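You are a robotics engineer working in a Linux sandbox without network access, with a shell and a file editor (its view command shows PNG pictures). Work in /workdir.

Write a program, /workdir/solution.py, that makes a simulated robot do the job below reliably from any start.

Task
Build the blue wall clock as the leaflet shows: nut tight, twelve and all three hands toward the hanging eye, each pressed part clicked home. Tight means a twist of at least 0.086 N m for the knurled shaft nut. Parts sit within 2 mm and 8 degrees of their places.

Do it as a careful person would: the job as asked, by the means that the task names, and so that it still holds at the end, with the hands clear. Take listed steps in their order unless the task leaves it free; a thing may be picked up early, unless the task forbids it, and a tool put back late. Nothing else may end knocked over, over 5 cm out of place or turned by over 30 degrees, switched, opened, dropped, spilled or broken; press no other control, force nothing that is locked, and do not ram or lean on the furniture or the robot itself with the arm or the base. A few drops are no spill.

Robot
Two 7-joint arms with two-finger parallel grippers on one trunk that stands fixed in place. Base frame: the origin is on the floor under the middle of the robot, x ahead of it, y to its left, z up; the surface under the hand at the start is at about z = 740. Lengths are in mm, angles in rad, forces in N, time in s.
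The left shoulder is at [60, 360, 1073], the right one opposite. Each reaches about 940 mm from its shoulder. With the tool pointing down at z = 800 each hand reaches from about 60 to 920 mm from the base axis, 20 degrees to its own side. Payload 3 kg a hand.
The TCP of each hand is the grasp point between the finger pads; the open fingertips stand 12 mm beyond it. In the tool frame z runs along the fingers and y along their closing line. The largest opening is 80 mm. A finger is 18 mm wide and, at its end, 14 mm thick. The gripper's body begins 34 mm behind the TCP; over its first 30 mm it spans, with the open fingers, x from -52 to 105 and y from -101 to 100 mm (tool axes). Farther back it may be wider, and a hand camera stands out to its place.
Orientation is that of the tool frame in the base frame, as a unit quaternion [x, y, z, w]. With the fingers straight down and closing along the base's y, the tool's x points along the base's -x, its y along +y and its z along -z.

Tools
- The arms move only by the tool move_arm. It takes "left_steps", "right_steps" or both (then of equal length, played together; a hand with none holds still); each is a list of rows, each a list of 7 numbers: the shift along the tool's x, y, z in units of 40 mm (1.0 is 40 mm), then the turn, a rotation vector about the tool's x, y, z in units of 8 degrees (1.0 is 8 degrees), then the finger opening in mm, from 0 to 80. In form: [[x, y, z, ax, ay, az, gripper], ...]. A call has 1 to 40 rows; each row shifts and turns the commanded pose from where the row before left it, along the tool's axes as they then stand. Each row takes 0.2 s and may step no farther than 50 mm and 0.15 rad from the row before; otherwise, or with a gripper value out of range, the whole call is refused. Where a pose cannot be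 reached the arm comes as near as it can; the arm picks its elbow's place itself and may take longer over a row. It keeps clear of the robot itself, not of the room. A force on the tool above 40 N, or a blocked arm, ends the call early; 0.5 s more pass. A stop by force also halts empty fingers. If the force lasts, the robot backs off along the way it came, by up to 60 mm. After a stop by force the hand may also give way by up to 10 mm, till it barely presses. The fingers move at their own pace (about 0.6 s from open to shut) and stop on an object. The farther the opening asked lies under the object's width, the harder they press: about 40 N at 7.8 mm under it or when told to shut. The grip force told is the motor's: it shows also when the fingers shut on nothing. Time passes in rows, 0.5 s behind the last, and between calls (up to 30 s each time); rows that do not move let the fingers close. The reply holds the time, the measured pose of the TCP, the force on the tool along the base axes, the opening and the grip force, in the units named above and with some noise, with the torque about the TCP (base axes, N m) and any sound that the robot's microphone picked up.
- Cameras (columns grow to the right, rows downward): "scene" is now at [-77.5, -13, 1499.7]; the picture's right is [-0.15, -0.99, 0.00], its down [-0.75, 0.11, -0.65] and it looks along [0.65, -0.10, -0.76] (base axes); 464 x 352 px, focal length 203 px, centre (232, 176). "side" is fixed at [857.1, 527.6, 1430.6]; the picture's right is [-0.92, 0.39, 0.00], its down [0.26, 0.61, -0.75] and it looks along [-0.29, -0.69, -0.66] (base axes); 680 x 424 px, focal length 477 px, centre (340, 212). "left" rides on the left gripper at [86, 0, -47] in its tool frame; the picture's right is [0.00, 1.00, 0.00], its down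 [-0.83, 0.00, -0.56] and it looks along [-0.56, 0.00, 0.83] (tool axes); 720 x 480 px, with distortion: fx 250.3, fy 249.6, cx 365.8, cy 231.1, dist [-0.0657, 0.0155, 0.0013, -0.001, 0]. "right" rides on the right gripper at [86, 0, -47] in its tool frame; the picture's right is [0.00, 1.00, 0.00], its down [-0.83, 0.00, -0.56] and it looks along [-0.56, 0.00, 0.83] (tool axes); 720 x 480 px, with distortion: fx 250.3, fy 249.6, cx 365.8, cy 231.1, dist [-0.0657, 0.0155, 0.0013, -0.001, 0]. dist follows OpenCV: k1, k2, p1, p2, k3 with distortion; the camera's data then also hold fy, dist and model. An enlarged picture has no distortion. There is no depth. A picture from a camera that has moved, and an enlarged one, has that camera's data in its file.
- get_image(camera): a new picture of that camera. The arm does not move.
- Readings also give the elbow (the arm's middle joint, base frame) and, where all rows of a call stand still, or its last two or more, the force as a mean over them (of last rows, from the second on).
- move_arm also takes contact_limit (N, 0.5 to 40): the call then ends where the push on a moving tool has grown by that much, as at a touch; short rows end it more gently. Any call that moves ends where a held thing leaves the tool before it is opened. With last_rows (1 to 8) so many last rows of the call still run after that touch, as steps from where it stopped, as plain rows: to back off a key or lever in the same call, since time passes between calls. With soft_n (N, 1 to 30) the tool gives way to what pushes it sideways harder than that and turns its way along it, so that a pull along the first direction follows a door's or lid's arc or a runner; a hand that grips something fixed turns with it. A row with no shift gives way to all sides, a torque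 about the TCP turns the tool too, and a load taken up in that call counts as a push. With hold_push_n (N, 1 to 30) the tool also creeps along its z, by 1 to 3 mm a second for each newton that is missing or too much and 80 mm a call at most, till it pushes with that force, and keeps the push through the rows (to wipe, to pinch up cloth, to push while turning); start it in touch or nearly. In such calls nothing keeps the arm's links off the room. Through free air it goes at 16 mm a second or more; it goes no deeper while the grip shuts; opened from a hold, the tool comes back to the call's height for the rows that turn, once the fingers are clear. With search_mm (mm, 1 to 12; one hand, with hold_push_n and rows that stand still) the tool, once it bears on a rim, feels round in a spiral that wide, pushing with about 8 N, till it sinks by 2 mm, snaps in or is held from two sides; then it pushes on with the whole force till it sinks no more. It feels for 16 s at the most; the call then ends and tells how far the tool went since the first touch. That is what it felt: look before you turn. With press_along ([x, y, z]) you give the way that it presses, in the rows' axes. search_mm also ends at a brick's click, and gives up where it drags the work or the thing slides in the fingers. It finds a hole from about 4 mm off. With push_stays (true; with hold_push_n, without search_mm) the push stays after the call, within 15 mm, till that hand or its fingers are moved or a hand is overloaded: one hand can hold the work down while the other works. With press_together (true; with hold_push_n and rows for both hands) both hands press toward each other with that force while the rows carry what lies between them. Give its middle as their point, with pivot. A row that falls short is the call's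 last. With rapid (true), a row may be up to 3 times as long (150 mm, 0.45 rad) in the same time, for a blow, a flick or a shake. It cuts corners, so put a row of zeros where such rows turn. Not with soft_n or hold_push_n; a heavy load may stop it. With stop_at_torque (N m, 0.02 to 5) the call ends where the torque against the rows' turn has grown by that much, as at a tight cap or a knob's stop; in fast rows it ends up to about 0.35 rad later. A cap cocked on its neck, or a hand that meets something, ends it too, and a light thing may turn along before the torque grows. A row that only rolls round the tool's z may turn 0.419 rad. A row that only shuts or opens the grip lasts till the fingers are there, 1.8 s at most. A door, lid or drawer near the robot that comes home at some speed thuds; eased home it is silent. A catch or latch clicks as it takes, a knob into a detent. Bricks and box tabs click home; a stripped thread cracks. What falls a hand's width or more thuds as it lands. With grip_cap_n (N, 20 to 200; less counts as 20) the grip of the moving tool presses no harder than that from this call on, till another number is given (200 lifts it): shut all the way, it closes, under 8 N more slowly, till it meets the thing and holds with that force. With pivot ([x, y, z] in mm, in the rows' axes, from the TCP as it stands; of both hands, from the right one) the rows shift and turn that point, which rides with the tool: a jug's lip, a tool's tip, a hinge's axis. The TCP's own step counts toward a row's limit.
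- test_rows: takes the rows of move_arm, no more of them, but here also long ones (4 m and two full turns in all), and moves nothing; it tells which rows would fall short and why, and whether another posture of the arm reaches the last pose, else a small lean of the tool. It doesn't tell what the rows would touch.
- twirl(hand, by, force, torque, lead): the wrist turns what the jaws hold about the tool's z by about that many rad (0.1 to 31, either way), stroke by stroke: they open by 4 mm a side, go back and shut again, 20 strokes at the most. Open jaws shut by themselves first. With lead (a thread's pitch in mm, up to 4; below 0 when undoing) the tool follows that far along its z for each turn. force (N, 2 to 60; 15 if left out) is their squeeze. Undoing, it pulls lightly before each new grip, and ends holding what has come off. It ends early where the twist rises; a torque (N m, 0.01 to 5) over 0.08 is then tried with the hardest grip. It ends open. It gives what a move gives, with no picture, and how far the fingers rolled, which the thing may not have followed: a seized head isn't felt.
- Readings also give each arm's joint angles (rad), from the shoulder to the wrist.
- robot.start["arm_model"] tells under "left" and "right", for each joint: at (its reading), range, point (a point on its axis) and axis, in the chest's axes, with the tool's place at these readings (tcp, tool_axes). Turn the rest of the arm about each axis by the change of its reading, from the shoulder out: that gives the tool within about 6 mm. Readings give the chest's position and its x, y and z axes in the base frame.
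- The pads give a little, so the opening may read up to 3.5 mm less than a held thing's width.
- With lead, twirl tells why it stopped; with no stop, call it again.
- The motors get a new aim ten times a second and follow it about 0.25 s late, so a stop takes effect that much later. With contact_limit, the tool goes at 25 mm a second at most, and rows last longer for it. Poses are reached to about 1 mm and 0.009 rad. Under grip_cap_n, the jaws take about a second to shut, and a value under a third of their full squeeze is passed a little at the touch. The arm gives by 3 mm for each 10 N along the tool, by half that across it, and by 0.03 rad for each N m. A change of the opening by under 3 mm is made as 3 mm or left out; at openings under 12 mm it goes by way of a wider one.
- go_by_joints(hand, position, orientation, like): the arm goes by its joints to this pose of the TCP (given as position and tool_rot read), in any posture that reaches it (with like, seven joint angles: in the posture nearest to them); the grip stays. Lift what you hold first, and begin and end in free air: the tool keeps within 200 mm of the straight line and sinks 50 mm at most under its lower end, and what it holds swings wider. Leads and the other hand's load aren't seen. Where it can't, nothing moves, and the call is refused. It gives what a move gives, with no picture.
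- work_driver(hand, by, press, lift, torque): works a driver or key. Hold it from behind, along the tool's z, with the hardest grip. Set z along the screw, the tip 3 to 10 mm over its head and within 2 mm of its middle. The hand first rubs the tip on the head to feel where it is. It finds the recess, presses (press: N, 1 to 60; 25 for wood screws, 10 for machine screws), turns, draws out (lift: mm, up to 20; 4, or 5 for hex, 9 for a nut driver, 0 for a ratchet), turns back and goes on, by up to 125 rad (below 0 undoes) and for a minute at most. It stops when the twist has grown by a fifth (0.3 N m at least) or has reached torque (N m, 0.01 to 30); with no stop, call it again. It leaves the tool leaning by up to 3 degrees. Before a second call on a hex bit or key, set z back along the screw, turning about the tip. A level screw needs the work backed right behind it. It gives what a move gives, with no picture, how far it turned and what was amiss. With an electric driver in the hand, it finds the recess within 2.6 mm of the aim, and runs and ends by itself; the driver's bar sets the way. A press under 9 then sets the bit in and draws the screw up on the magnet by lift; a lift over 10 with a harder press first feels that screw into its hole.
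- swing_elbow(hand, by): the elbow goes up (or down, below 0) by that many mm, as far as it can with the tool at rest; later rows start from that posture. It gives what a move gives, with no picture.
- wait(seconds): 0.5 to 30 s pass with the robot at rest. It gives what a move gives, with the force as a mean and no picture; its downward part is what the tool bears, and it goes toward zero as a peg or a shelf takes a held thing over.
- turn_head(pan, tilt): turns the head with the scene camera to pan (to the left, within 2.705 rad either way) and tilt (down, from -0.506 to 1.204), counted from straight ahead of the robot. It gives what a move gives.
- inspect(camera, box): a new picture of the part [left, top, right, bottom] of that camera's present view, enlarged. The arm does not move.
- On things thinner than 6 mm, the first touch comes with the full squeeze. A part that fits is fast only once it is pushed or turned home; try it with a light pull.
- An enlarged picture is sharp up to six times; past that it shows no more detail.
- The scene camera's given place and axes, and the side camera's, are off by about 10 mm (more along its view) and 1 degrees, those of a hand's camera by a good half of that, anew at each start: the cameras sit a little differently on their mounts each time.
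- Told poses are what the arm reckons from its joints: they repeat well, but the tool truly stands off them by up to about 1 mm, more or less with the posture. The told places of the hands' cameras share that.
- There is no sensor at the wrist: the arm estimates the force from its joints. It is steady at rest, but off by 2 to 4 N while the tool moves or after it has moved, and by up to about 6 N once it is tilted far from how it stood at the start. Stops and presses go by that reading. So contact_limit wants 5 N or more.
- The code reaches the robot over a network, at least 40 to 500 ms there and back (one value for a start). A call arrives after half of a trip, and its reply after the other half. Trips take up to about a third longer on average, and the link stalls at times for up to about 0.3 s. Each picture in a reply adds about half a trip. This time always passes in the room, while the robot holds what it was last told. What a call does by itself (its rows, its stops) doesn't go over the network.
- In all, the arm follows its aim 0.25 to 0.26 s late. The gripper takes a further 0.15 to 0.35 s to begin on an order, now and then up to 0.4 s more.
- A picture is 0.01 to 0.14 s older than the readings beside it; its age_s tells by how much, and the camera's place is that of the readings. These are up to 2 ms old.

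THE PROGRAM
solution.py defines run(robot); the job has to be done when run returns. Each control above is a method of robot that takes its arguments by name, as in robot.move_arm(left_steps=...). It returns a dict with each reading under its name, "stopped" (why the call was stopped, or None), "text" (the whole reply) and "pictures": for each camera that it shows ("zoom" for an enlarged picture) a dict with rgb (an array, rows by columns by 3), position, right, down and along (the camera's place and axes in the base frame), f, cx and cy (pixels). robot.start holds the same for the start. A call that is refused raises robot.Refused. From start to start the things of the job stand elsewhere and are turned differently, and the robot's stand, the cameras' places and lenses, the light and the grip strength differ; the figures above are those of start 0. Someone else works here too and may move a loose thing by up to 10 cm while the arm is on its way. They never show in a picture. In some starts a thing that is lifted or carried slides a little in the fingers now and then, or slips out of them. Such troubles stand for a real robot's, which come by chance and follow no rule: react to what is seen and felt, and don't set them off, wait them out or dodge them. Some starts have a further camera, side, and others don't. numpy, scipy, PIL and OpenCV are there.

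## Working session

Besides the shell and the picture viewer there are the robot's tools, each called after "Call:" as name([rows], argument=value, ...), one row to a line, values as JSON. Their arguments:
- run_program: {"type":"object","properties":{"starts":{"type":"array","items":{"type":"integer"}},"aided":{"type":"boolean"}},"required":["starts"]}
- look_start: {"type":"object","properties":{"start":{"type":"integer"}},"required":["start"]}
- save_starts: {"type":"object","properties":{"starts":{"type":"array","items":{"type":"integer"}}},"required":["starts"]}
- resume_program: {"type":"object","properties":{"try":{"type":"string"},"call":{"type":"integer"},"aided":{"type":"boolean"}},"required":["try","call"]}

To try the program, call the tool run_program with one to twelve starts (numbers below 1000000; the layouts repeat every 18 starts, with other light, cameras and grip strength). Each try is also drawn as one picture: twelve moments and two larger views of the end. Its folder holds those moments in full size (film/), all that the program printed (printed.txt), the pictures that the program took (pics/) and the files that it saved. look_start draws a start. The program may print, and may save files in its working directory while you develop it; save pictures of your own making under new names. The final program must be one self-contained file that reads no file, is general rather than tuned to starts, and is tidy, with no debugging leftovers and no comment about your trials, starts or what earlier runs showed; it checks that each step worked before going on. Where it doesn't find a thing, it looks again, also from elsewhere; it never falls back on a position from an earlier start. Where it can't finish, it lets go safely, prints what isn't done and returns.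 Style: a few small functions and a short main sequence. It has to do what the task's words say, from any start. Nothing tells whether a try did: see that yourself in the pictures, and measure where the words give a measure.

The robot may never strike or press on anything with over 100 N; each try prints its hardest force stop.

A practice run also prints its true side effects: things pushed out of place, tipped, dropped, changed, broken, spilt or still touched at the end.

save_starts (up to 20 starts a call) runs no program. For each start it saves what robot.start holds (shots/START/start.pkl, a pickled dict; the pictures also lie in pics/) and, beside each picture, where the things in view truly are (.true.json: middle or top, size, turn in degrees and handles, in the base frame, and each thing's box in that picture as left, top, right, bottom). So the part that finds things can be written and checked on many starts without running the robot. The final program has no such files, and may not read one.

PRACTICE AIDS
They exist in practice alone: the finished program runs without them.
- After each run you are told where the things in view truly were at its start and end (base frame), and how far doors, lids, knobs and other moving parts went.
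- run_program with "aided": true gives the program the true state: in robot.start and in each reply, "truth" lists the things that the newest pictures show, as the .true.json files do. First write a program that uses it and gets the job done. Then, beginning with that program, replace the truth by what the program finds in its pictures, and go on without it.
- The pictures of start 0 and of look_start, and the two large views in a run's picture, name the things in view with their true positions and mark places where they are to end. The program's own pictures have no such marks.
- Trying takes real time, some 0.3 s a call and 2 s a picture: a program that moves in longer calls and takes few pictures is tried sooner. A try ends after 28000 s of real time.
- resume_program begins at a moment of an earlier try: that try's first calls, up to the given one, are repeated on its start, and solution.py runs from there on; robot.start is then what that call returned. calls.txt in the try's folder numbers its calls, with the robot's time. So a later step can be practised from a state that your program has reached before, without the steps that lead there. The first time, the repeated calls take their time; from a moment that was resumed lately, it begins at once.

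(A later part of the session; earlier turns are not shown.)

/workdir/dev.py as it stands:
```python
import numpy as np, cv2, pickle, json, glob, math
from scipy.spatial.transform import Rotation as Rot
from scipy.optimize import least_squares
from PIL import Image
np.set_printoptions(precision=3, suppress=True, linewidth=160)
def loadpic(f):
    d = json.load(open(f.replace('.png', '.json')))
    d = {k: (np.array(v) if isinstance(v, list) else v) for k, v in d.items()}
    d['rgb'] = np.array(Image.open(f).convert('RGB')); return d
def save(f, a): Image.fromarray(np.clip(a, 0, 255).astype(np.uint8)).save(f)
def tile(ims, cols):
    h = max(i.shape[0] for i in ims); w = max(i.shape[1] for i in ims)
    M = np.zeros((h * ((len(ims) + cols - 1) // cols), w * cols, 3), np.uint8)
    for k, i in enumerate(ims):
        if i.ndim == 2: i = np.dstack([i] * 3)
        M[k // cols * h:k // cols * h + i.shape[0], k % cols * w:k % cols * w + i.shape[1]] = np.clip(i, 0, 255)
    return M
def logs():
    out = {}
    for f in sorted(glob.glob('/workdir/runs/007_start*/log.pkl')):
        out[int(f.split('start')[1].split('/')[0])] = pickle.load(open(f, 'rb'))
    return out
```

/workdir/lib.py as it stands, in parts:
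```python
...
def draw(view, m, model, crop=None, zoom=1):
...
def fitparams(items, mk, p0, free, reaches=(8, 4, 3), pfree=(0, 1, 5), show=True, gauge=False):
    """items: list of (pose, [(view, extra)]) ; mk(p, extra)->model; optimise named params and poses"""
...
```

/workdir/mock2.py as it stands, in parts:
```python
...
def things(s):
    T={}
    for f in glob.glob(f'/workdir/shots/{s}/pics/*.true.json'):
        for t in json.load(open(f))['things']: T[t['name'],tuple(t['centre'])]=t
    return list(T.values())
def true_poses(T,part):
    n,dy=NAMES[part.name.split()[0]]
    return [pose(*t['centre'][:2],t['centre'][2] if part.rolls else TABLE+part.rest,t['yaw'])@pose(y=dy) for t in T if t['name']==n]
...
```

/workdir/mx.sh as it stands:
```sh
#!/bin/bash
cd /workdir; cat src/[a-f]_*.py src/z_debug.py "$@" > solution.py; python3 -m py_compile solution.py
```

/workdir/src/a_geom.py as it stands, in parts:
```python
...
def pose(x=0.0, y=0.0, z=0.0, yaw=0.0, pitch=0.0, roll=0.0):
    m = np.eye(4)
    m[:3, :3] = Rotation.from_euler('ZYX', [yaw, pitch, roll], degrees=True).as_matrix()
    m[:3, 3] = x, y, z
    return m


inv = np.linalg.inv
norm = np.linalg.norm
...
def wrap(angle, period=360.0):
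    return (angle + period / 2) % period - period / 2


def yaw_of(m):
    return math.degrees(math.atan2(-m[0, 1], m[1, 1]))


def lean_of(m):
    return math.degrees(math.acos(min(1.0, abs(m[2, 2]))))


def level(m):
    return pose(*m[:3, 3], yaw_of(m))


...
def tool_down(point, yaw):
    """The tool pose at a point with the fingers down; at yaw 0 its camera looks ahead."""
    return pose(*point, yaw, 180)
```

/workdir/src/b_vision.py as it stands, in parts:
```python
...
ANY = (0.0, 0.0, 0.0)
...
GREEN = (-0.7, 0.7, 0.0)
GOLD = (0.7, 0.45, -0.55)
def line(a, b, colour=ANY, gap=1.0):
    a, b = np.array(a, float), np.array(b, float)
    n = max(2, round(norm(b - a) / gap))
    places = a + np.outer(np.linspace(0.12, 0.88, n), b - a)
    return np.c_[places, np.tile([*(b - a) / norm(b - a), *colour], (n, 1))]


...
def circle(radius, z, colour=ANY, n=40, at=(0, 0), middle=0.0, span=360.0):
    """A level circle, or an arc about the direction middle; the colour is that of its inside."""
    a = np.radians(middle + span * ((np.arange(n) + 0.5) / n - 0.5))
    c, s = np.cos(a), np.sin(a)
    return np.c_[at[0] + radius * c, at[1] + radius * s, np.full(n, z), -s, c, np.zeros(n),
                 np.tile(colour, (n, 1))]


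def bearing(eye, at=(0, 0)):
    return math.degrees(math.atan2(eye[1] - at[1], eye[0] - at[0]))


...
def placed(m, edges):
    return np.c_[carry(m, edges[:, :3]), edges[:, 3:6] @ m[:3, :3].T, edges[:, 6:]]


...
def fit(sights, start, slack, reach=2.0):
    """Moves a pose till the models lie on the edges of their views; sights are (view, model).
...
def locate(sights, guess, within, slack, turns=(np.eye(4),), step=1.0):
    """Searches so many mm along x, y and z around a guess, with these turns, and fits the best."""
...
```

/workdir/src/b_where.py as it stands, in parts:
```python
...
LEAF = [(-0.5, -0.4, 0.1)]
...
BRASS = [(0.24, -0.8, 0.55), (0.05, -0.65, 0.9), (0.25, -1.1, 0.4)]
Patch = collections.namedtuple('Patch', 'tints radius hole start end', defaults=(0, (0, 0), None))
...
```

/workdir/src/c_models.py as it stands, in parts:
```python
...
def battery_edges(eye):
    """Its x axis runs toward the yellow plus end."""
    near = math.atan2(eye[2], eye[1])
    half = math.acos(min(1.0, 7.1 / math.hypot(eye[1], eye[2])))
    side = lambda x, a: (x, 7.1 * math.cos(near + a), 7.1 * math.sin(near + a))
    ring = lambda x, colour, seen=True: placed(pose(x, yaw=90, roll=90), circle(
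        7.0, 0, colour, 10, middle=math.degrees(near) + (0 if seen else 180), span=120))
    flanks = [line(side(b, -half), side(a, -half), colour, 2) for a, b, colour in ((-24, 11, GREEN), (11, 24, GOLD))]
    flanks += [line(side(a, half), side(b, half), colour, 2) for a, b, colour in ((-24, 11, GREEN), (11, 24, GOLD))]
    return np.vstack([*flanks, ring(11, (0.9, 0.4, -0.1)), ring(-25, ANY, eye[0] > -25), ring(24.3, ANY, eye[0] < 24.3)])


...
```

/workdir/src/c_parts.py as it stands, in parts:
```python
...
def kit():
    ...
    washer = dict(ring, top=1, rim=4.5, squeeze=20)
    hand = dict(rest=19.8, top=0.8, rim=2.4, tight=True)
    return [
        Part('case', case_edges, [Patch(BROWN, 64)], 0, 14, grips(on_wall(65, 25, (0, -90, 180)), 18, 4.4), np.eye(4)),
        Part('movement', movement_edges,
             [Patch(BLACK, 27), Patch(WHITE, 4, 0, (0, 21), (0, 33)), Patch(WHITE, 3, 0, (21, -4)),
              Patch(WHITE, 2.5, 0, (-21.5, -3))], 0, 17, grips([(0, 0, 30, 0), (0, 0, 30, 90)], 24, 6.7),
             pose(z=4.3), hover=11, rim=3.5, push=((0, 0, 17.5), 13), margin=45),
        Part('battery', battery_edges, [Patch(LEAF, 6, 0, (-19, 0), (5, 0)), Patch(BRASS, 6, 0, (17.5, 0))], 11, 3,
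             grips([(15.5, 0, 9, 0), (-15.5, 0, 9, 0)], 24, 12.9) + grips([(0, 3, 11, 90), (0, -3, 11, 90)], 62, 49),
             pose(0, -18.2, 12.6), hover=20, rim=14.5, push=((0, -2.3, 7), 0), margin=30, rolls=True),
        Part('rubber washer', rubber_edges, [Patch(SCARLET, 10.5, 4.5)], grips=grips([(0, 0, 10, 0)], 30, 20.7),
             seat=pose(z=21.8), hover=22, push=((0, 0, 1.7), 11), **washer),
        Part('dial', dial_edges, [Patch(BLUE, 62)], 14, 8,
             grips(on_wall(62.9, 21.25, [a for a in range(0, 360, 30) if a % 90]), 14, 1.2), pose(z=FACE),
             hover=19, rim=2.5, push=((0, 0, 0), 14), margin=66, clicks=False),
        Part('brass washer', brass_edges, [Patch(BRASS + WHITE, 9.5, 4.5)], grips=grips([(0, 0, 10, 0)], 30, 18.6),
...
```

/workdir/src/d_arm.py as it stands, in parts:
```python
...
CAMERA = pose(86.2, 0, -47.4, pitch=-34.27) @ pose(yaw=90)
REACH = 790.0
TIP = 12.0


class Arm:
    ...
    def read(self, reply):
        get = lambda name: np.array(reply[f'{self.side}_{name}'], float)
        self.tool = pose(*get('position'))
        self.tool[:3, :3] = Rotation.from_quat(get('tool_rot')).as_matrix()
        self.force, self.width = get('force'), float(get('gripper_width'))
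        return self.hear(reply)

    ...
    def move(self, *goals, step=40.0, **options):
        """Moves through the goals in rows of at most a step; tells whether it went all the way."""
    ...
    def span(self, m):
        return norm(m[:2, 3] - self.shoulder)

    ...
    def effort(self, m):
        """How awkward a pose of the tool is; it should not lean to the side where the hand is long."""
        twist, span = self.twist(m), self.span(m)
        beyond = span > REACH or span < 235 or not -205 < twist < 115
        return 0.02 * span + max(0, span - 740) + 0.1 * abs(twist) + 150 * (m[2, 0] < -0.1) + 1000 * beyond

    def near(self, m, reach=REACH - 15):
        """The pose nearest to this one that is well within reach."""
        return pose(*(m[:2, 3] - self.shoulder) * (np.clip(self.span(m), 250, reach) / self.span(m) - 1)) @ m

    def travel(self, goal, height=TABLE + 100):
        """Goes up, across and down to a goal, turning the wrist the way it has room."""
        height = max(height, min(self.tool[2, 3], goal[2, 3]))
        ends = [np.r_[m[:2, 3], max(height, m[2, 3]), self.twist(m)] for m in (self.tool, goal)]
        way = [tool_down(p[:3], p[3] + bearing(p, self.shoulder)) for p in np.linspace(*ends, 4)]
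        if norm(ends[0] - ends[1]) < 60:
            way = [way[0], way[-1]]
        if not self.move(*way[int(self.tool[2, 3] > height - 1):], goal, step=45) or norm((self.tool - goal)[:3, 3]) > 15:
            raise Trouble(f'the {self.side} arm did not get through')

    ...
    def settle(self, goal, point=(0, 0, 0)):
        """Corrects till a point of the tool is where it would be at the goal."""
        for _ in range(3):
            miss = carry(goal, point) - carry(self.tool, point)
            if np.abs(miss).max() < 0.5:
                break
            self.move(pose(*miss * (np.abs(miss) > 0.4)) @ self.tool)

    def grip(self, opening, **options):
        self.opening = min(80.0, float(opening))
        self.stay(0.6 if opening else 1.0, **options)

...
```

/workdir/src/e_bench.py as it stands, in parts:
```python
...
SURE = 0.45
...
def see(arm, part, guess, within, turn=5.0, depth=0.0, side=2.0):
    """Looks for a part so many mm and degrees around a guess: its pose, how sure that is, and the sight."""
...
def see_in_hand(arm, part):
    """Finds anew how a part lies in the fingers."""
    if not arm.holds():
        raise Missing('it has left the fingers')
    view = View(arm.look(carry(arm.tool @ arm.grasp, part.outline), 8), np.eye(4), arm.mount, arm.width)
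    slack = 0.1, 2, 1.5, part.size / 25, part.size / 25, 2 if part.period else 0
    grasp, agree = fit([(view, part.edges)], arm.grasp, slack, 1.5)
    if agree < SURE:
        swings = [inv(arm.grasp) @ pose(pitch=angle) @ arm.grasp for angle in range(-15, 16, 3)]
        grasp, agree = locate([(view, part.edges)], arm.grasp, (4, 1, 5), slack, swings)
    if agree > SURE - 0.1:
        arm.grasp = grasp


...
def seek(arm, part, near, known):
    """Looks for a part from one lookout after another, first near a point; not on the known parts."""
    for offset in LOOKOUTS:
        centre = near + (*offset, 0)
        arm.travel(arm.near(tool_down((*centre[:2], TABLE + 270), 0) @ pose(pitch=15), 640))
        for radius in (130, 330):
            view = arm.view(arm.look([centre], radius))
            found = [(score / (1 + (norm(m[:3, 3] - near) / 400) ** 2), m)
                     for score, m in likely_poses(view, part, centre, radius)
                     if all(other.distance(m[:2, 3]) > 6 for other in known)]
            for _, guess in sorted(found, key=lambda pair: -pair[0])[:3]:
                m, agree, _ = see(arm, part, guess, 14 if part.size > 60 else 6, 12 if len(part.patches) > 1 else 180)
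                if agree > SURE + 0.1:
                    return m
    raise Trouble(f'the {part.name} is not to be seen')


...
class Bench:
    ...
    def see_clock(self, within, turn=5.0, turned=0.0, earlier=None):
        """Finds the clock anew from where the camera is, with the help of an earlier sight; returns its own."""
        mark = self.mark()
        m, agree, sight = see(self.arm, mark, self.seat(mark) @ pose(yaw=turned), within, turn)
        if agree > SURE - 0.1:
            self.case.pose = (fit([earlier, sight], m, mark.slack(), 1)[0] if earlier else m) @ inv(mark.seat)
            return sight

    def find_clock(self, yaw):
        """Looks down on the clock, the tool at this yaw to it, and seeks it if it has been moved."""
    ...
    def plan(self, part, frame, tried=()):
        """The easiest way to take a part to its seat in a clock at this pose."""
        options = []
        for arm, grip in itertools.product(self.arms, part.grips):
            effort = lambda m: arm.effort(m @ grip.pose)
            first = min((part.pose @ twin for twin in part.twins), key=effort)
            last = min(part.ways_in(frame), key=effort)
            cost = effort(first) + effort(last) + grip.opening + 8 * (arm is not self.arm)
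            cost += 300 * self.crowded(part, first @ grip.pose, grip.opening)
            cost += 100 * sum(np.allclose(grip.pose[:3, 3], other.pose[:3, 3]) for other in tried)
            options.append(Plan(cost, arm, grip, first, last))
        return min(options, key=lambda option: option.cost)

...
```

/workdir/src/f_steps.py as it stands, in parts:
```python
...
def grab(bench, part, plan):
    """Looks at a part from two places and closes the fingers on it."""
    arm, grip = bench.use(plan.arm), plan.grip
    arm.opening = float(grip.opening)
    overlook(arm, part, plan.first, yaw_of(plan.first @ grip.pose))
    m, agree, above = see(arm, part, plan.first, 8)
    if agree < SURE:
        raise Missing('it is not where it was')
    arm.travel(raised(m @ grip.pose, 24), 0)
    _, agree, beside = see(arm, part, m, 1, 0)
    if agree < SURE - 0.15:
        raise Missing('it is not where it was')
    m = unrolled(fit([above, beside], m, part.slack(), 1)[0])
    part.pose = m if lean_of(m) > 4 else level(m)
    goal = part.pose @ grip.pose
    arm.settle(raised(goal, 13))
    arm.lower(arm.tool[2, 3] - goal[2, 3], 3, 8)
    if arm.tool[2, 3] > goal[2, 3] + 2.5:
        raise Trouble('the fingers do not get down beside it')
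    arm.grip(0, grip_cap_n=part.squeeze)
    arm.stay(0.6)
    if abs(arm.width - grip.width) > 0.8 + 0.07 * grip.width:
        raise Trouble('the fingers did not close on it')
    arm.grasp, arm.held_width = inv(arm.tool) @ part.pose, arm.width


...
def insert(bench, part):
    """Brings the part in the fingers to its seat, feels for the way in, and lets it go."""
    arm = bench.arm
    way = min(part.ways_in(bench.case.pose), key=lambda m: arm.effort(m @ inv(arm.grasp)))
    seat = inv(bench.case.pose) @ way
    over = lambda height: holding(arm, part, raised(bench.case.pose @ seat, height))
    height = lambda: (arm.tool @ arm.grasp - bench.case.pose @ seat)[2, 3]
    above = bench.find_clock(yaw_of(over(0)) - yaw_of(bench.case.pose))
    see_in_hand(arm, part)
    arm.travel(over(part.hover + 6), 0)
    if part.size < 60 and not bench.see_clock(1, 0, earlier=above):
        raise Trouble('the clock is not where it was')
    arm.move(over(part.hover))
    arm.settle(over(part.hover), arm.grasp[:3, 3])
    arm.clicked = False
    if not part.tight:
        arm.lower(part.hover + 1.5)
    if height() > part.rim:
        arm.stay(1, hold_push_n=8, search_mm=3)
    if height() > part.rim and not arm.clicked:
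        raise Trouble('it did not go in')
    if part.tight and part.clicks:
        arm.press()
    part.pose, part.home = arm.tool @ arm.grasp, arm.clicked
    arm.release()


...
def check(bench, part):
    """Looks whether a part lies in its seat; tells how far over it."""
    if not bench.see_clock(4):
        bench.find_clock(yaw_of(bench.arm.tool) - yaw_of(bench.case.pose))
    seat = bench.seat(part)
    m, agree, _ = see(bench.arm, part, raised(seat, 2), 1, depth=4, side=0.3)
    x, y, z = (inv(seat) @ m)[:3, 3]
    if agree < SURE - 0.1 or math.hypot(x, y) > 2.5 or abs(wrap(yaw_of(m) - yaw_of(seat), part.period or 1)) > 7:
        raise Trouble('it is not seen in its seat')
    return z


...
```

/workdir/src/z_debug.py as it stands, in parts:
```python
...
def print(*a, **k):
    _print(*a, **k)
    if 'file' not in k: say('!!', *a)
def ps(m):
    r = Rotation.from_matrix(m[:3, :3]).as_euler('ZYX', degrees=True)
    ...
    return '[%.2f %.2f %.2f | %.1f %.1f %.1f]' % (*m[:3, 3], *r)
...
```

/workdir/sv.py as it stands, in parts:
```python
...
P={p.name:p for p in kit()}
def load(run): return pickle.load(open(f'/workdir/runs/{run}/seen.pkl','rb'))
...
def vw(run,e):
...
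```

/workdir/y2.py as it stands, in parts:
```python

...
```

View /tmp/a.png

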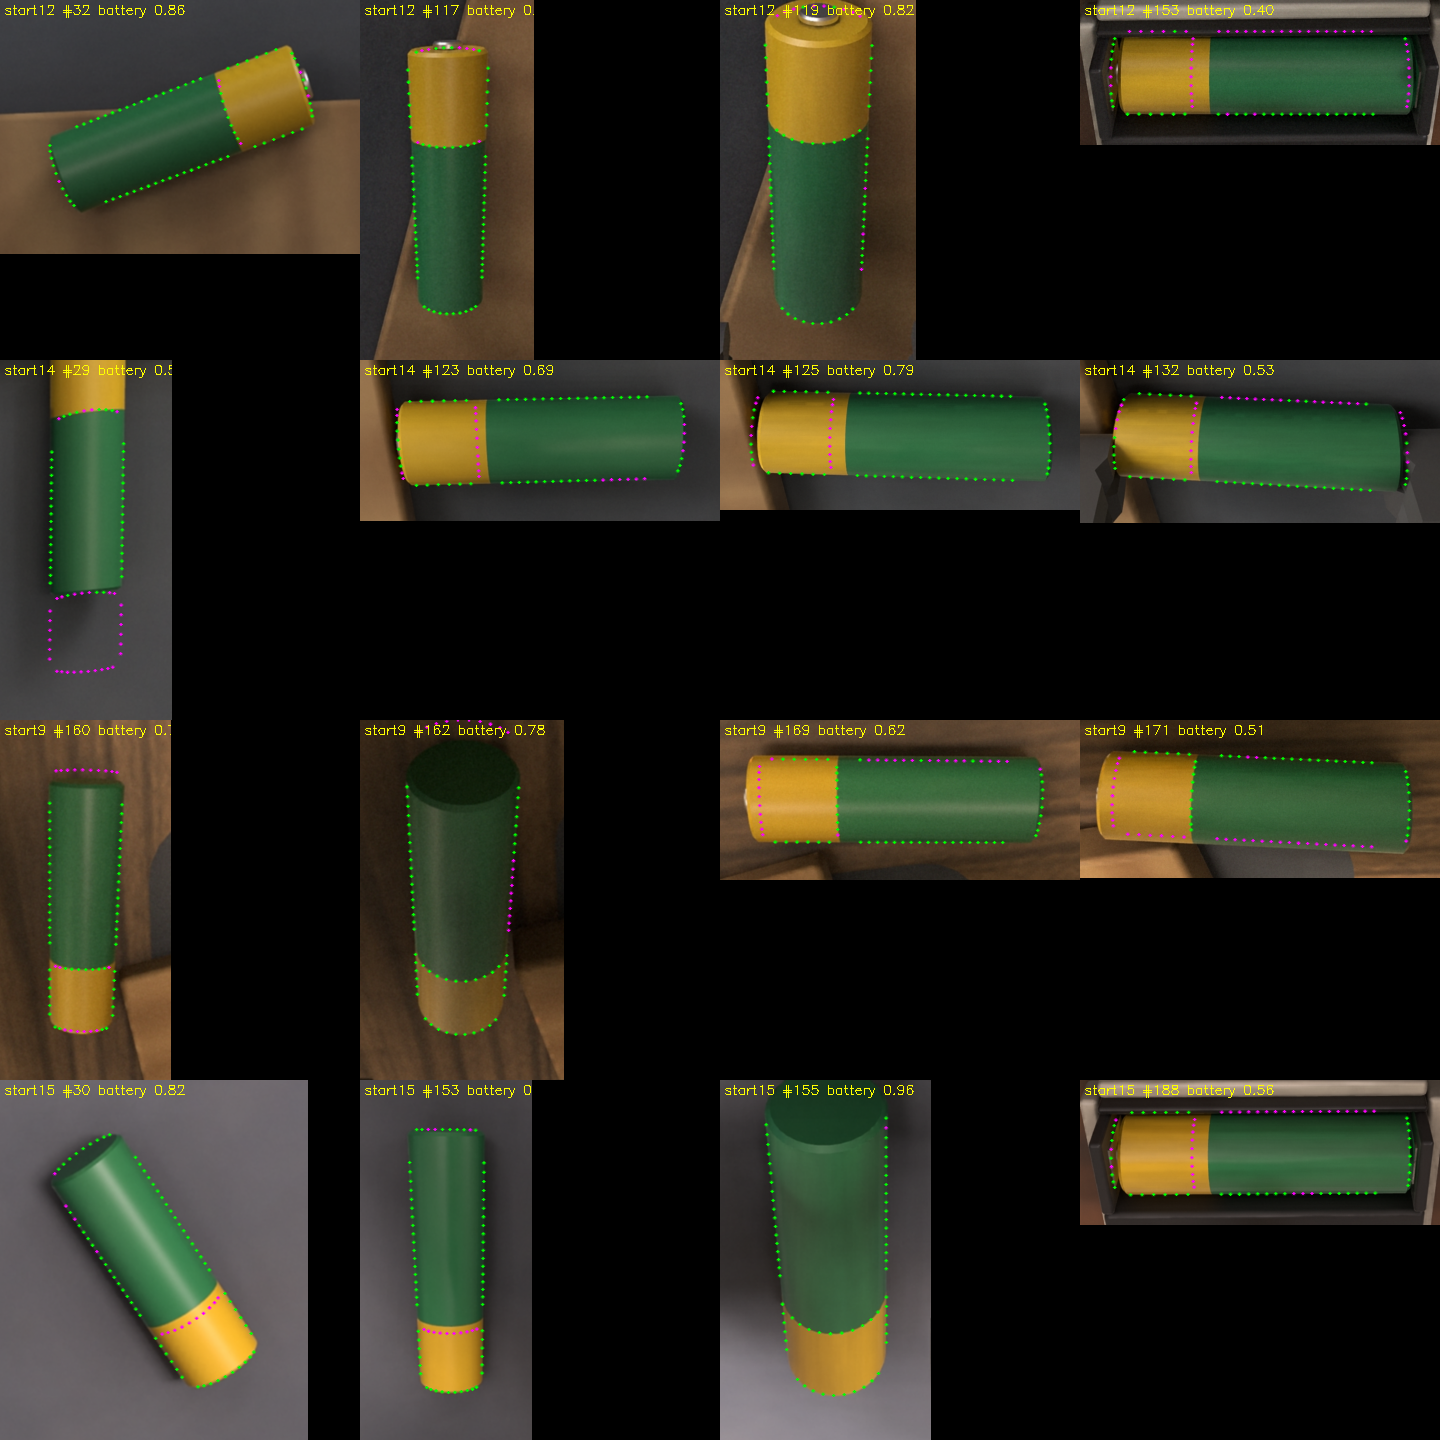

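```bash
cd /workdir; cat > t25.py <<'E'
from sv import *
import lib
from scipy.optimize import least_squares
def mk(p,ex=None):
  def model(eye):
    near = math.atan2(eye[2], eye[1]); R=p['R']
    half = math.acos(min(1.0, R / math.hypot(eye[1], eye[2])))
    side = lambda x, a: (x, R * math.cos(near + a), R * math.sin(near + a))
    ring = lambda x, r, colour, seen=True: placed(pose(x, yaw=90, roll=90), circle(r, 0, colour, 10, middle=math.degrees(near) + (0 if seen else 180), span=120))
    segs=((-23, 9, GREEN), (9, 23, GOLD))
    flanks = [line(side(b, -half), side(a, -half), colour, 2) for a, b, colour in segs]
    flanks += [line(side(a, half), side(b, half), colour, 2) for a, b, colour in segs]
    return np.vstack([*flanks, ring(p['x'], R,(0.9, 0.4, -0.1)), ring(p['a'],p['r'], ANY, eye[0] > -25), ring(p['b'],p['r'], ANY, eye[0] < 24.3)])
  return model
def items():
  out=[]
  for run,calls in (('016_start12',(117,119)),('016_start14',(123,125)),('016_start9',(160,162)),('016_start9',(169,171)),('016_start15',(153,155)),('016_start3',(118,120)),('016_start4',(119,121)),('016_start4',(130,132)),('016_start4',(140,142))):
    S=load(run); s=int(run.split('start')[1]); t=true_poses(things(s%18),P['battery'])[0]
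    es=[[e for e in S if e['call']==c][-1] for c in calls]
    t=level(t); t[2,3]=756 if s==12 else 747.1
    if abs(wrap(yaw_of(t)-yaw_of(es[0]['m'])))>90: t=t@pose(yaw=180)
    out.append((t,[(vw(run,e),None) for e in es]))
  return out
if __name__=='__main__':
  I=items()
  p,poses=lib.fitparams(I,mk,dict(R=7.1,x=9.2,a=-24.5,b=24,r=7),['R','x','a','b','r'],reaches=(14,8,4,3),pfree=(0,1,2,5))
  for m,(t,vs) in zip(poses,I): print((inv(t)@m)[:3,3].round(2),[round(fit([(v,mk(p))],m,(.01,)*3+(0,)*3,.1)[1],2) for v,_ in vs])
  ims=[lib.draw(v,m,mk(p),40,300) for m,(t,vs) in zip(poses,I) for v,_ in vs]
  H=W=300; out=np.zeros((3*H,6*W,3),np.uint8)
  for k,i in enumerate(ims): out[k//6*H:k//6*H+i.shape[0],k%6*W:k%6*W+i.shape[1]]=i
  Image.fromarray(out).save('/tmp/a.png')
E
python3 t25.py
```

```text
{'R': 7.1, 'x': 9.99, 'a': -23.91, 'b': 24.95, 'r': 6.9} med 0.21
[-1.6  -0.59  0.5 ] [np.float64(0.97), np.float64(0.93)]
[-1.13 -0.15  0.64] [np.float64(0.99), np.float64(0.78)]
[-0.93  0.4   0.31] [np.float64(0.29), np.float64(0.59)]
[-1.06  0.26  0.73] [np.float64(0.66), np.float64(0.8)]
[ 1.11  0.14 -0.35] [np.float64(0.95), np.float64(0.62)]
[-1.14  0.08  0.67] [np.float64(0.38), np.float64(1.0)]
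[-1.15  1.01  0.63] [np.float64(1.0), np.float64(0.74)]
[-1.23  1.07  1.09] [np.float64(0.99), np.float64(0.74)]
[-1.    0.98  0.99] [np.float64(0.97), np.float64(0.99)]
```

View /tmp/a.png

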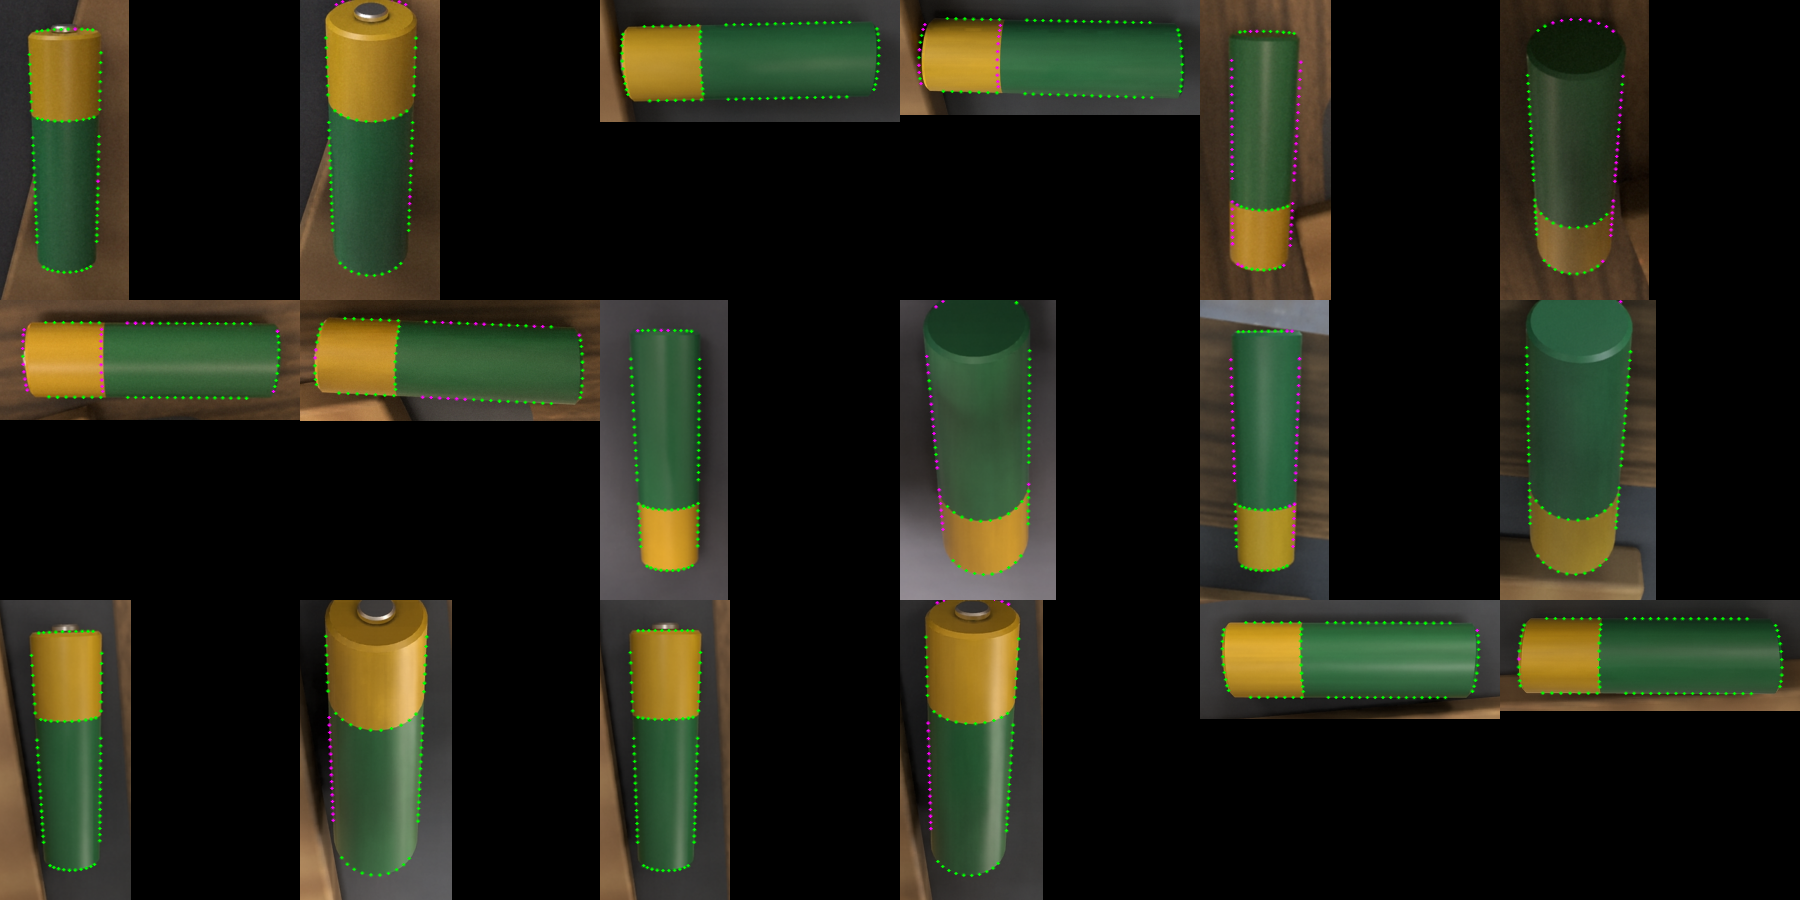

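```bash
cd /workdir; cat > ed.py <<'E'
def sub(f,a,b,n=1):
    f='/workdir/src/'+[x for x in __import__('os').listdir('/workdir/src') if x.startswith(f)][0]
    s=open(f).read(); assert s.count(a)>=1,(f,a); assert n==0 or s.count(a)==n,(f,a,s.count(a)); open(f,'w').write(s.replace(a,b))
E
python3 - <<'E'
from ed import sub
sub('c_m',"""    flanks = [line(side(b, -half), side(a, -half), colour, 2) for a, b, colour in ((-24, 11, GREEN), (11, 24, GOLD))]
    flanks += [line(side(a, half), side(b, half), colour, 2) for a, b, colour in ((-24, 11, GREEN), (11, 24, GOLD))]
    return np.vstack([*flanks, ring(11, (0.9, 0.4, -0.1)), ring(-25, ANY, eye[0] > -25), ring(24.3, ANY, eye[0] < 24.3)])""",
"""    sleeves = (-24, 8.9, GREEN), (8.9, 23, GOLD)
    flanks = [line(side(b, -half), side(a, -half), colour, 2) for a, b, colour in sleeves]
    flanks += [line(side(a, half), side(b, half), colour, 2) for a, b, colour in sleeves]
    return np.vstack([*flanks, ring(8.9, (0.9, 0.4, -0.1)), ring(-25, ANY, eye[0] > -25), ring(23.8, ANY, eye[0] < 23.8)])""")
sub('c_p',"Patch(LEAF, 6, 0, (-19, 0), (5, 0)), Patch(BRASS, 6, 0, (17.5, 0))","Patch(LEAF, 6, 0, (-19, 0), (3, 0)), Patch(BRASS, 6.5, 0, (16.5, 0))")
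sub('d_',"REACH = 790.0\n","REACH = 790.0\nCRAMPED = 285.0\n")
sub('d_',"return 0.02 * span + max(0, span - 740) + 0.1 * abs(twist)","return 0.02 * span + max(0, span - 740, CRAMPED - span) + 0.1 * abs(twist)")
sub('d_',"np.clip(self.span(m), 250, reach)","np.clip(self.span(m), CRAMPED, reach)")
sub('d_',"way = [tool_down(p[:3], p[3] + bearing(p, self.shoulder)) for p in np.linspace(*ends, 4)]","way = [self.near(tool_down(p[:3], p[3] + bearing(p, self.shoulder)), REACH) for p in np.linspace(*ends, 4)]")
sub('d_',"""            if np.abs(miss).max() < 0.5:
                break
            self.move(pose(*miss * (np.abs(miss) > 0.4)) @ self.tool)""","""            if np.abs(miss).max() < 0.6:
                break
            self.move(pose(*0.8 * miss * (np.abs(miss) > 0.5)) @ self.tool)""")
sub('e_',"""    if agree < SURE:
        swings = [inv(arm.grasp) @ pose(pitch=angle) @ arm.grasp for angle in range(-15, 16, 3)]
        grasp, agree = locate([(view, part.edges)], arm.grasp, (4, 1, 5), slack, swings)
    if agree > SURE - 0.1:""","""    if agree < SURE + 0.1:
        swings = [inv(arm.grasp) @ pose(pitch=angle) @ arm.grasp for angle in range(-15, 16, 3)]
        slid, better = locate([(view, part.edges)], arm.grasp, (4, 1, 5), slack, swings)
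        if better > max(SURE, agree) + 0.15:
            grasp, agree = slid, better
    if agree > SURE - 0.1:""")
sub('e_',"if agree > SURE + 0.1:\n                    return m","if agree > SURE + 0.15:\n                    return m")
sub('e_',"cost += 100 * sum(np.allclose(grip.pose[:3, 3], other.pose[:3, 3]) for other in tried)","cost += sum(60 * (grip.opening == other.opening) + 60 * np.allclose(grip.pose[:3, 3], other.pose[:3, 3])\n                        for other in tried)")
sub('f_',"part.pose = m if lean_of(m) > 4 else level(m)","part.pose = m if lean_of(m) > 6 else level(m)")
sub('f_',"if part.size < 60 and not bench.see_clock(1, 0, earlier=above):","if part.size < 60 and not bench.see_clock(1, 0, earlier=above) and not part.rolls:")
sub('f_',"""    if not bench.see_clock(4):
        bench.find_clock(""","""    if part.name != 'dial' and not bench.see_clock(4):
        bench.find_clock(""")
E
cat > t26.py <<'E'
from sv import *
class A:
    def __init__(s,v): s.v=v
    def look(s,*a): return None
    def view(s,p): return s.v
for d in sorted(glob.glob('runs/01[56]_start*')):
    run=d.split('/')[1]; s=int(run.split('start')[1]); T=things(s%18); t=true_poses(T,P['battery'])[0]
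    for e in load(run):
        if e['name']=='battery' and e['kind'] in('seek','grab','check'):
            w=6 if e['kind']=='seek' else 8 if norm(e['tool'][:3,3]-e['m'][:3,3])>60 else 1
            if w==1 or e['kind']=='check': continue
            m,a,_=see(A(vw(run,e)),P['battery'],e['guess'],w,12 if w==6 else 5)
            print(run[1:3],s,e['call'],e['kind'],'%.2f>%.2f'%(e['agree'],a),lib.ps(m) if 0 else np.r_[(m-t)[:2,3],m[2,3],wrap(yaw_of(m)-yaw_of(t)),lean_of(m)].round(1))
E
python3 t26.py
```

```text
15 36 40 seek 0.85>0.97 [ -0.2   1.  748.7   0.    0.1]
15 37 40 seek 0.92>1.00 [ -0.8  -0.5 755.4  -0.   19.3]
15 42 39 seek 0.85>0.83 [  3.5   3.2 750.3  -0.    1.5]
15 43 42 seek 0.63>0.79 [  0.4   0.6 746.4   1.3   1.7]
15 44 41 seek 0.65>0.82 [  0.1   1.1 745.8   0.2   0.7]
15 46 41 seek 0.86>0.99 [  0.5  -0.1 754.4   0.    0.8]
15 51 40 seek 0.87>0.99 [  1.1   1.6 746.1   0.5   0.8]
15 53 40 seek 0.85>0.82 [ -0.3   2.7 746.7   2.1   9.9]
16 12 32 seek 0.86>0.95 [ -0.2  -0.9 752.5  -0.1   1.4]
16 12 117 grab 0.88>0.99 [  0.6  -0.2 756.5  -0.    0.8]
16 14 29 seek 0.56>0.63 [ 16.8   0.6 749.1 179.8   1.7]
16 14 115 grab 0.42>0.39 [  15.7    0.7  748.5 -176.    10.9]
16 14 121 seek 0.92>0.97 [  0.5  -0.3 745.    0.3   1.6]
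16 14 123 grab 0.69>0.99 [ -0.2  -0.1 746.9  -0.1   1.8]
16 15 30 seek 0.82>0.91 [  1.4   1.2 745.9   0.8   1.1]
16 15 153 grab 0.82>0.96 [  1.7   1.7 746.4   0.4   0.2]
16 3 30 seek 0.24>0.21 [ 26.5 -17.6 753.1 102.3   1.4]
16 3 31 seek 0.45>0.31 [ 15.4  17.2 756.7 -98.8  31.7]
16 3 32 seek 0.52>0.39 [  4.6   2.3 748.9 -16.4  21.5]
16 3 35 seek 0.86>0.96 [  0.6   0.2 748.    0.6   0.5]
16 3 118 grab 0.85>0.97 [ -0.1   0.4 748.    0.2   1.1]
16 4 31 seek 0.56>0.79 [  0.9  -0.2 748.1  -0.5   1.2]
16 4 119 grab 0.90>1.00 [  1.1  -0.1 747.8   0.2   0.4]
16 4 130 grab 0.88>0.99 [  1.1  -0.  747.9   0.2   0.6]
16 4 140 grab 0.86>1.00 [  1.2  -0.5 747.   -0.1   1.1]
16 9 30 seek 0.12>0.12 [ 143.5 -336.8  754.9  -13.4   32. ]
16 9 31 seek 0.10>0.08 [ 143.6 -359.7  757.  -102.6   19.6]
16 9 32 seek 0.13>0.12 [ 119.1 -358.   751.   124.4   31.9]
16 9 36 seek 0.65>0.79 [  0.9   0.9 745.9   0.3   0.7]
16 9 160 grab 0.73>0.97 [ -0.2  -0.1 747.7   0.2   0. ]
16 9 169 grab 0.62>0.93 [  0.5  -0.  746.9  -0.7   2.5]
16 9 179 grab 0.87>1.00 [  0.2  -0.3 747.6   0.1   0.6]
```

```bash
cd /workdir; python3 - <<'E'
from ed import sub
sub('c_m',"7.0, 0, colour, 10, middle","6.95, 0, colour, 16, middle")
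E
python3 t26.py | awk '{print $1,$2,$3,$4,$5}' | tr '\n' ';'; ./mx.sh y2.py; timeout 500 python3 mock2.py 3 7 16 2>&1 | tail -8
```

```text
15 36 40 seek 0.85>0.98;15 37 40 seek 0.92>1.00;15 42 39 seek 0.85>0.79;15 43 42 seek 0.63>0.83;15 44 41 seek 0.65>0.84;15 46 41 seek 0.86>0.98;15 51 40 seek 0.87>0.99;15 53 40 seek 0.85>0.81;16 12 32 seek 0.86>0.93;16 12 117 grab 0.88>0.99;16 14 29 seek 0.56>0.62;16 14 115 grab 0.42>0.43;16 14 121 seek 0.92>0.95;16 14 123 grab 0.69>0.98;16 15 30 seek 0.82>0.93;16 15 153 grab 0.82>0.96;16 3 30 seek 0.24>0.24;16 3 31 seek 0.45>0.35;16 3 32 seek 0.52>0.29;16 3 35 seek 0.86>0.96;16 3 118 grab 0.85>0.97;16 4 31 seek 0.56>0.82;16 4 119 grab 0.90>0.98;16 4 130 grab 0.88>0.99;16 4 140 grab 0.86>1.00;16 9 30 seek 0.12>0.27;16 9 31 seek 0.10>0.10;16 9 32 seek 0.13>0.17;16 9 36 seek 0.65>0.83;16 9 160 grab 0.73>0.98;16 9 169 grab 0.62>0.96;16 9 179 grab 0.87>0.99;The clock is built.
3 383s 250 calls span 703 cpu 0 movL55 batL51 rubL50 diaL38 braL51 nutL50 stuL51 stuL52 stuL50 stuL53 shoR56 lonR47 sweR48 bezR55
The clock is built.
7 382s 250 calls span 729 cpu 0 movL48 batL59 rubL50 diaL38 braL51 nutL49 stuL48 stuL52 stuL47 stuL53 shoL56 lonL57 sweL58 bezR56
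The clock is built.
16 406s 249 calls span 713 cpu 0 movL60 batL53 rubL49 diaL50 braL49 nutL48 stuL45 stuL49 stuL47 stuL50 shoL61 lonL62 sweL62 bezL54
```

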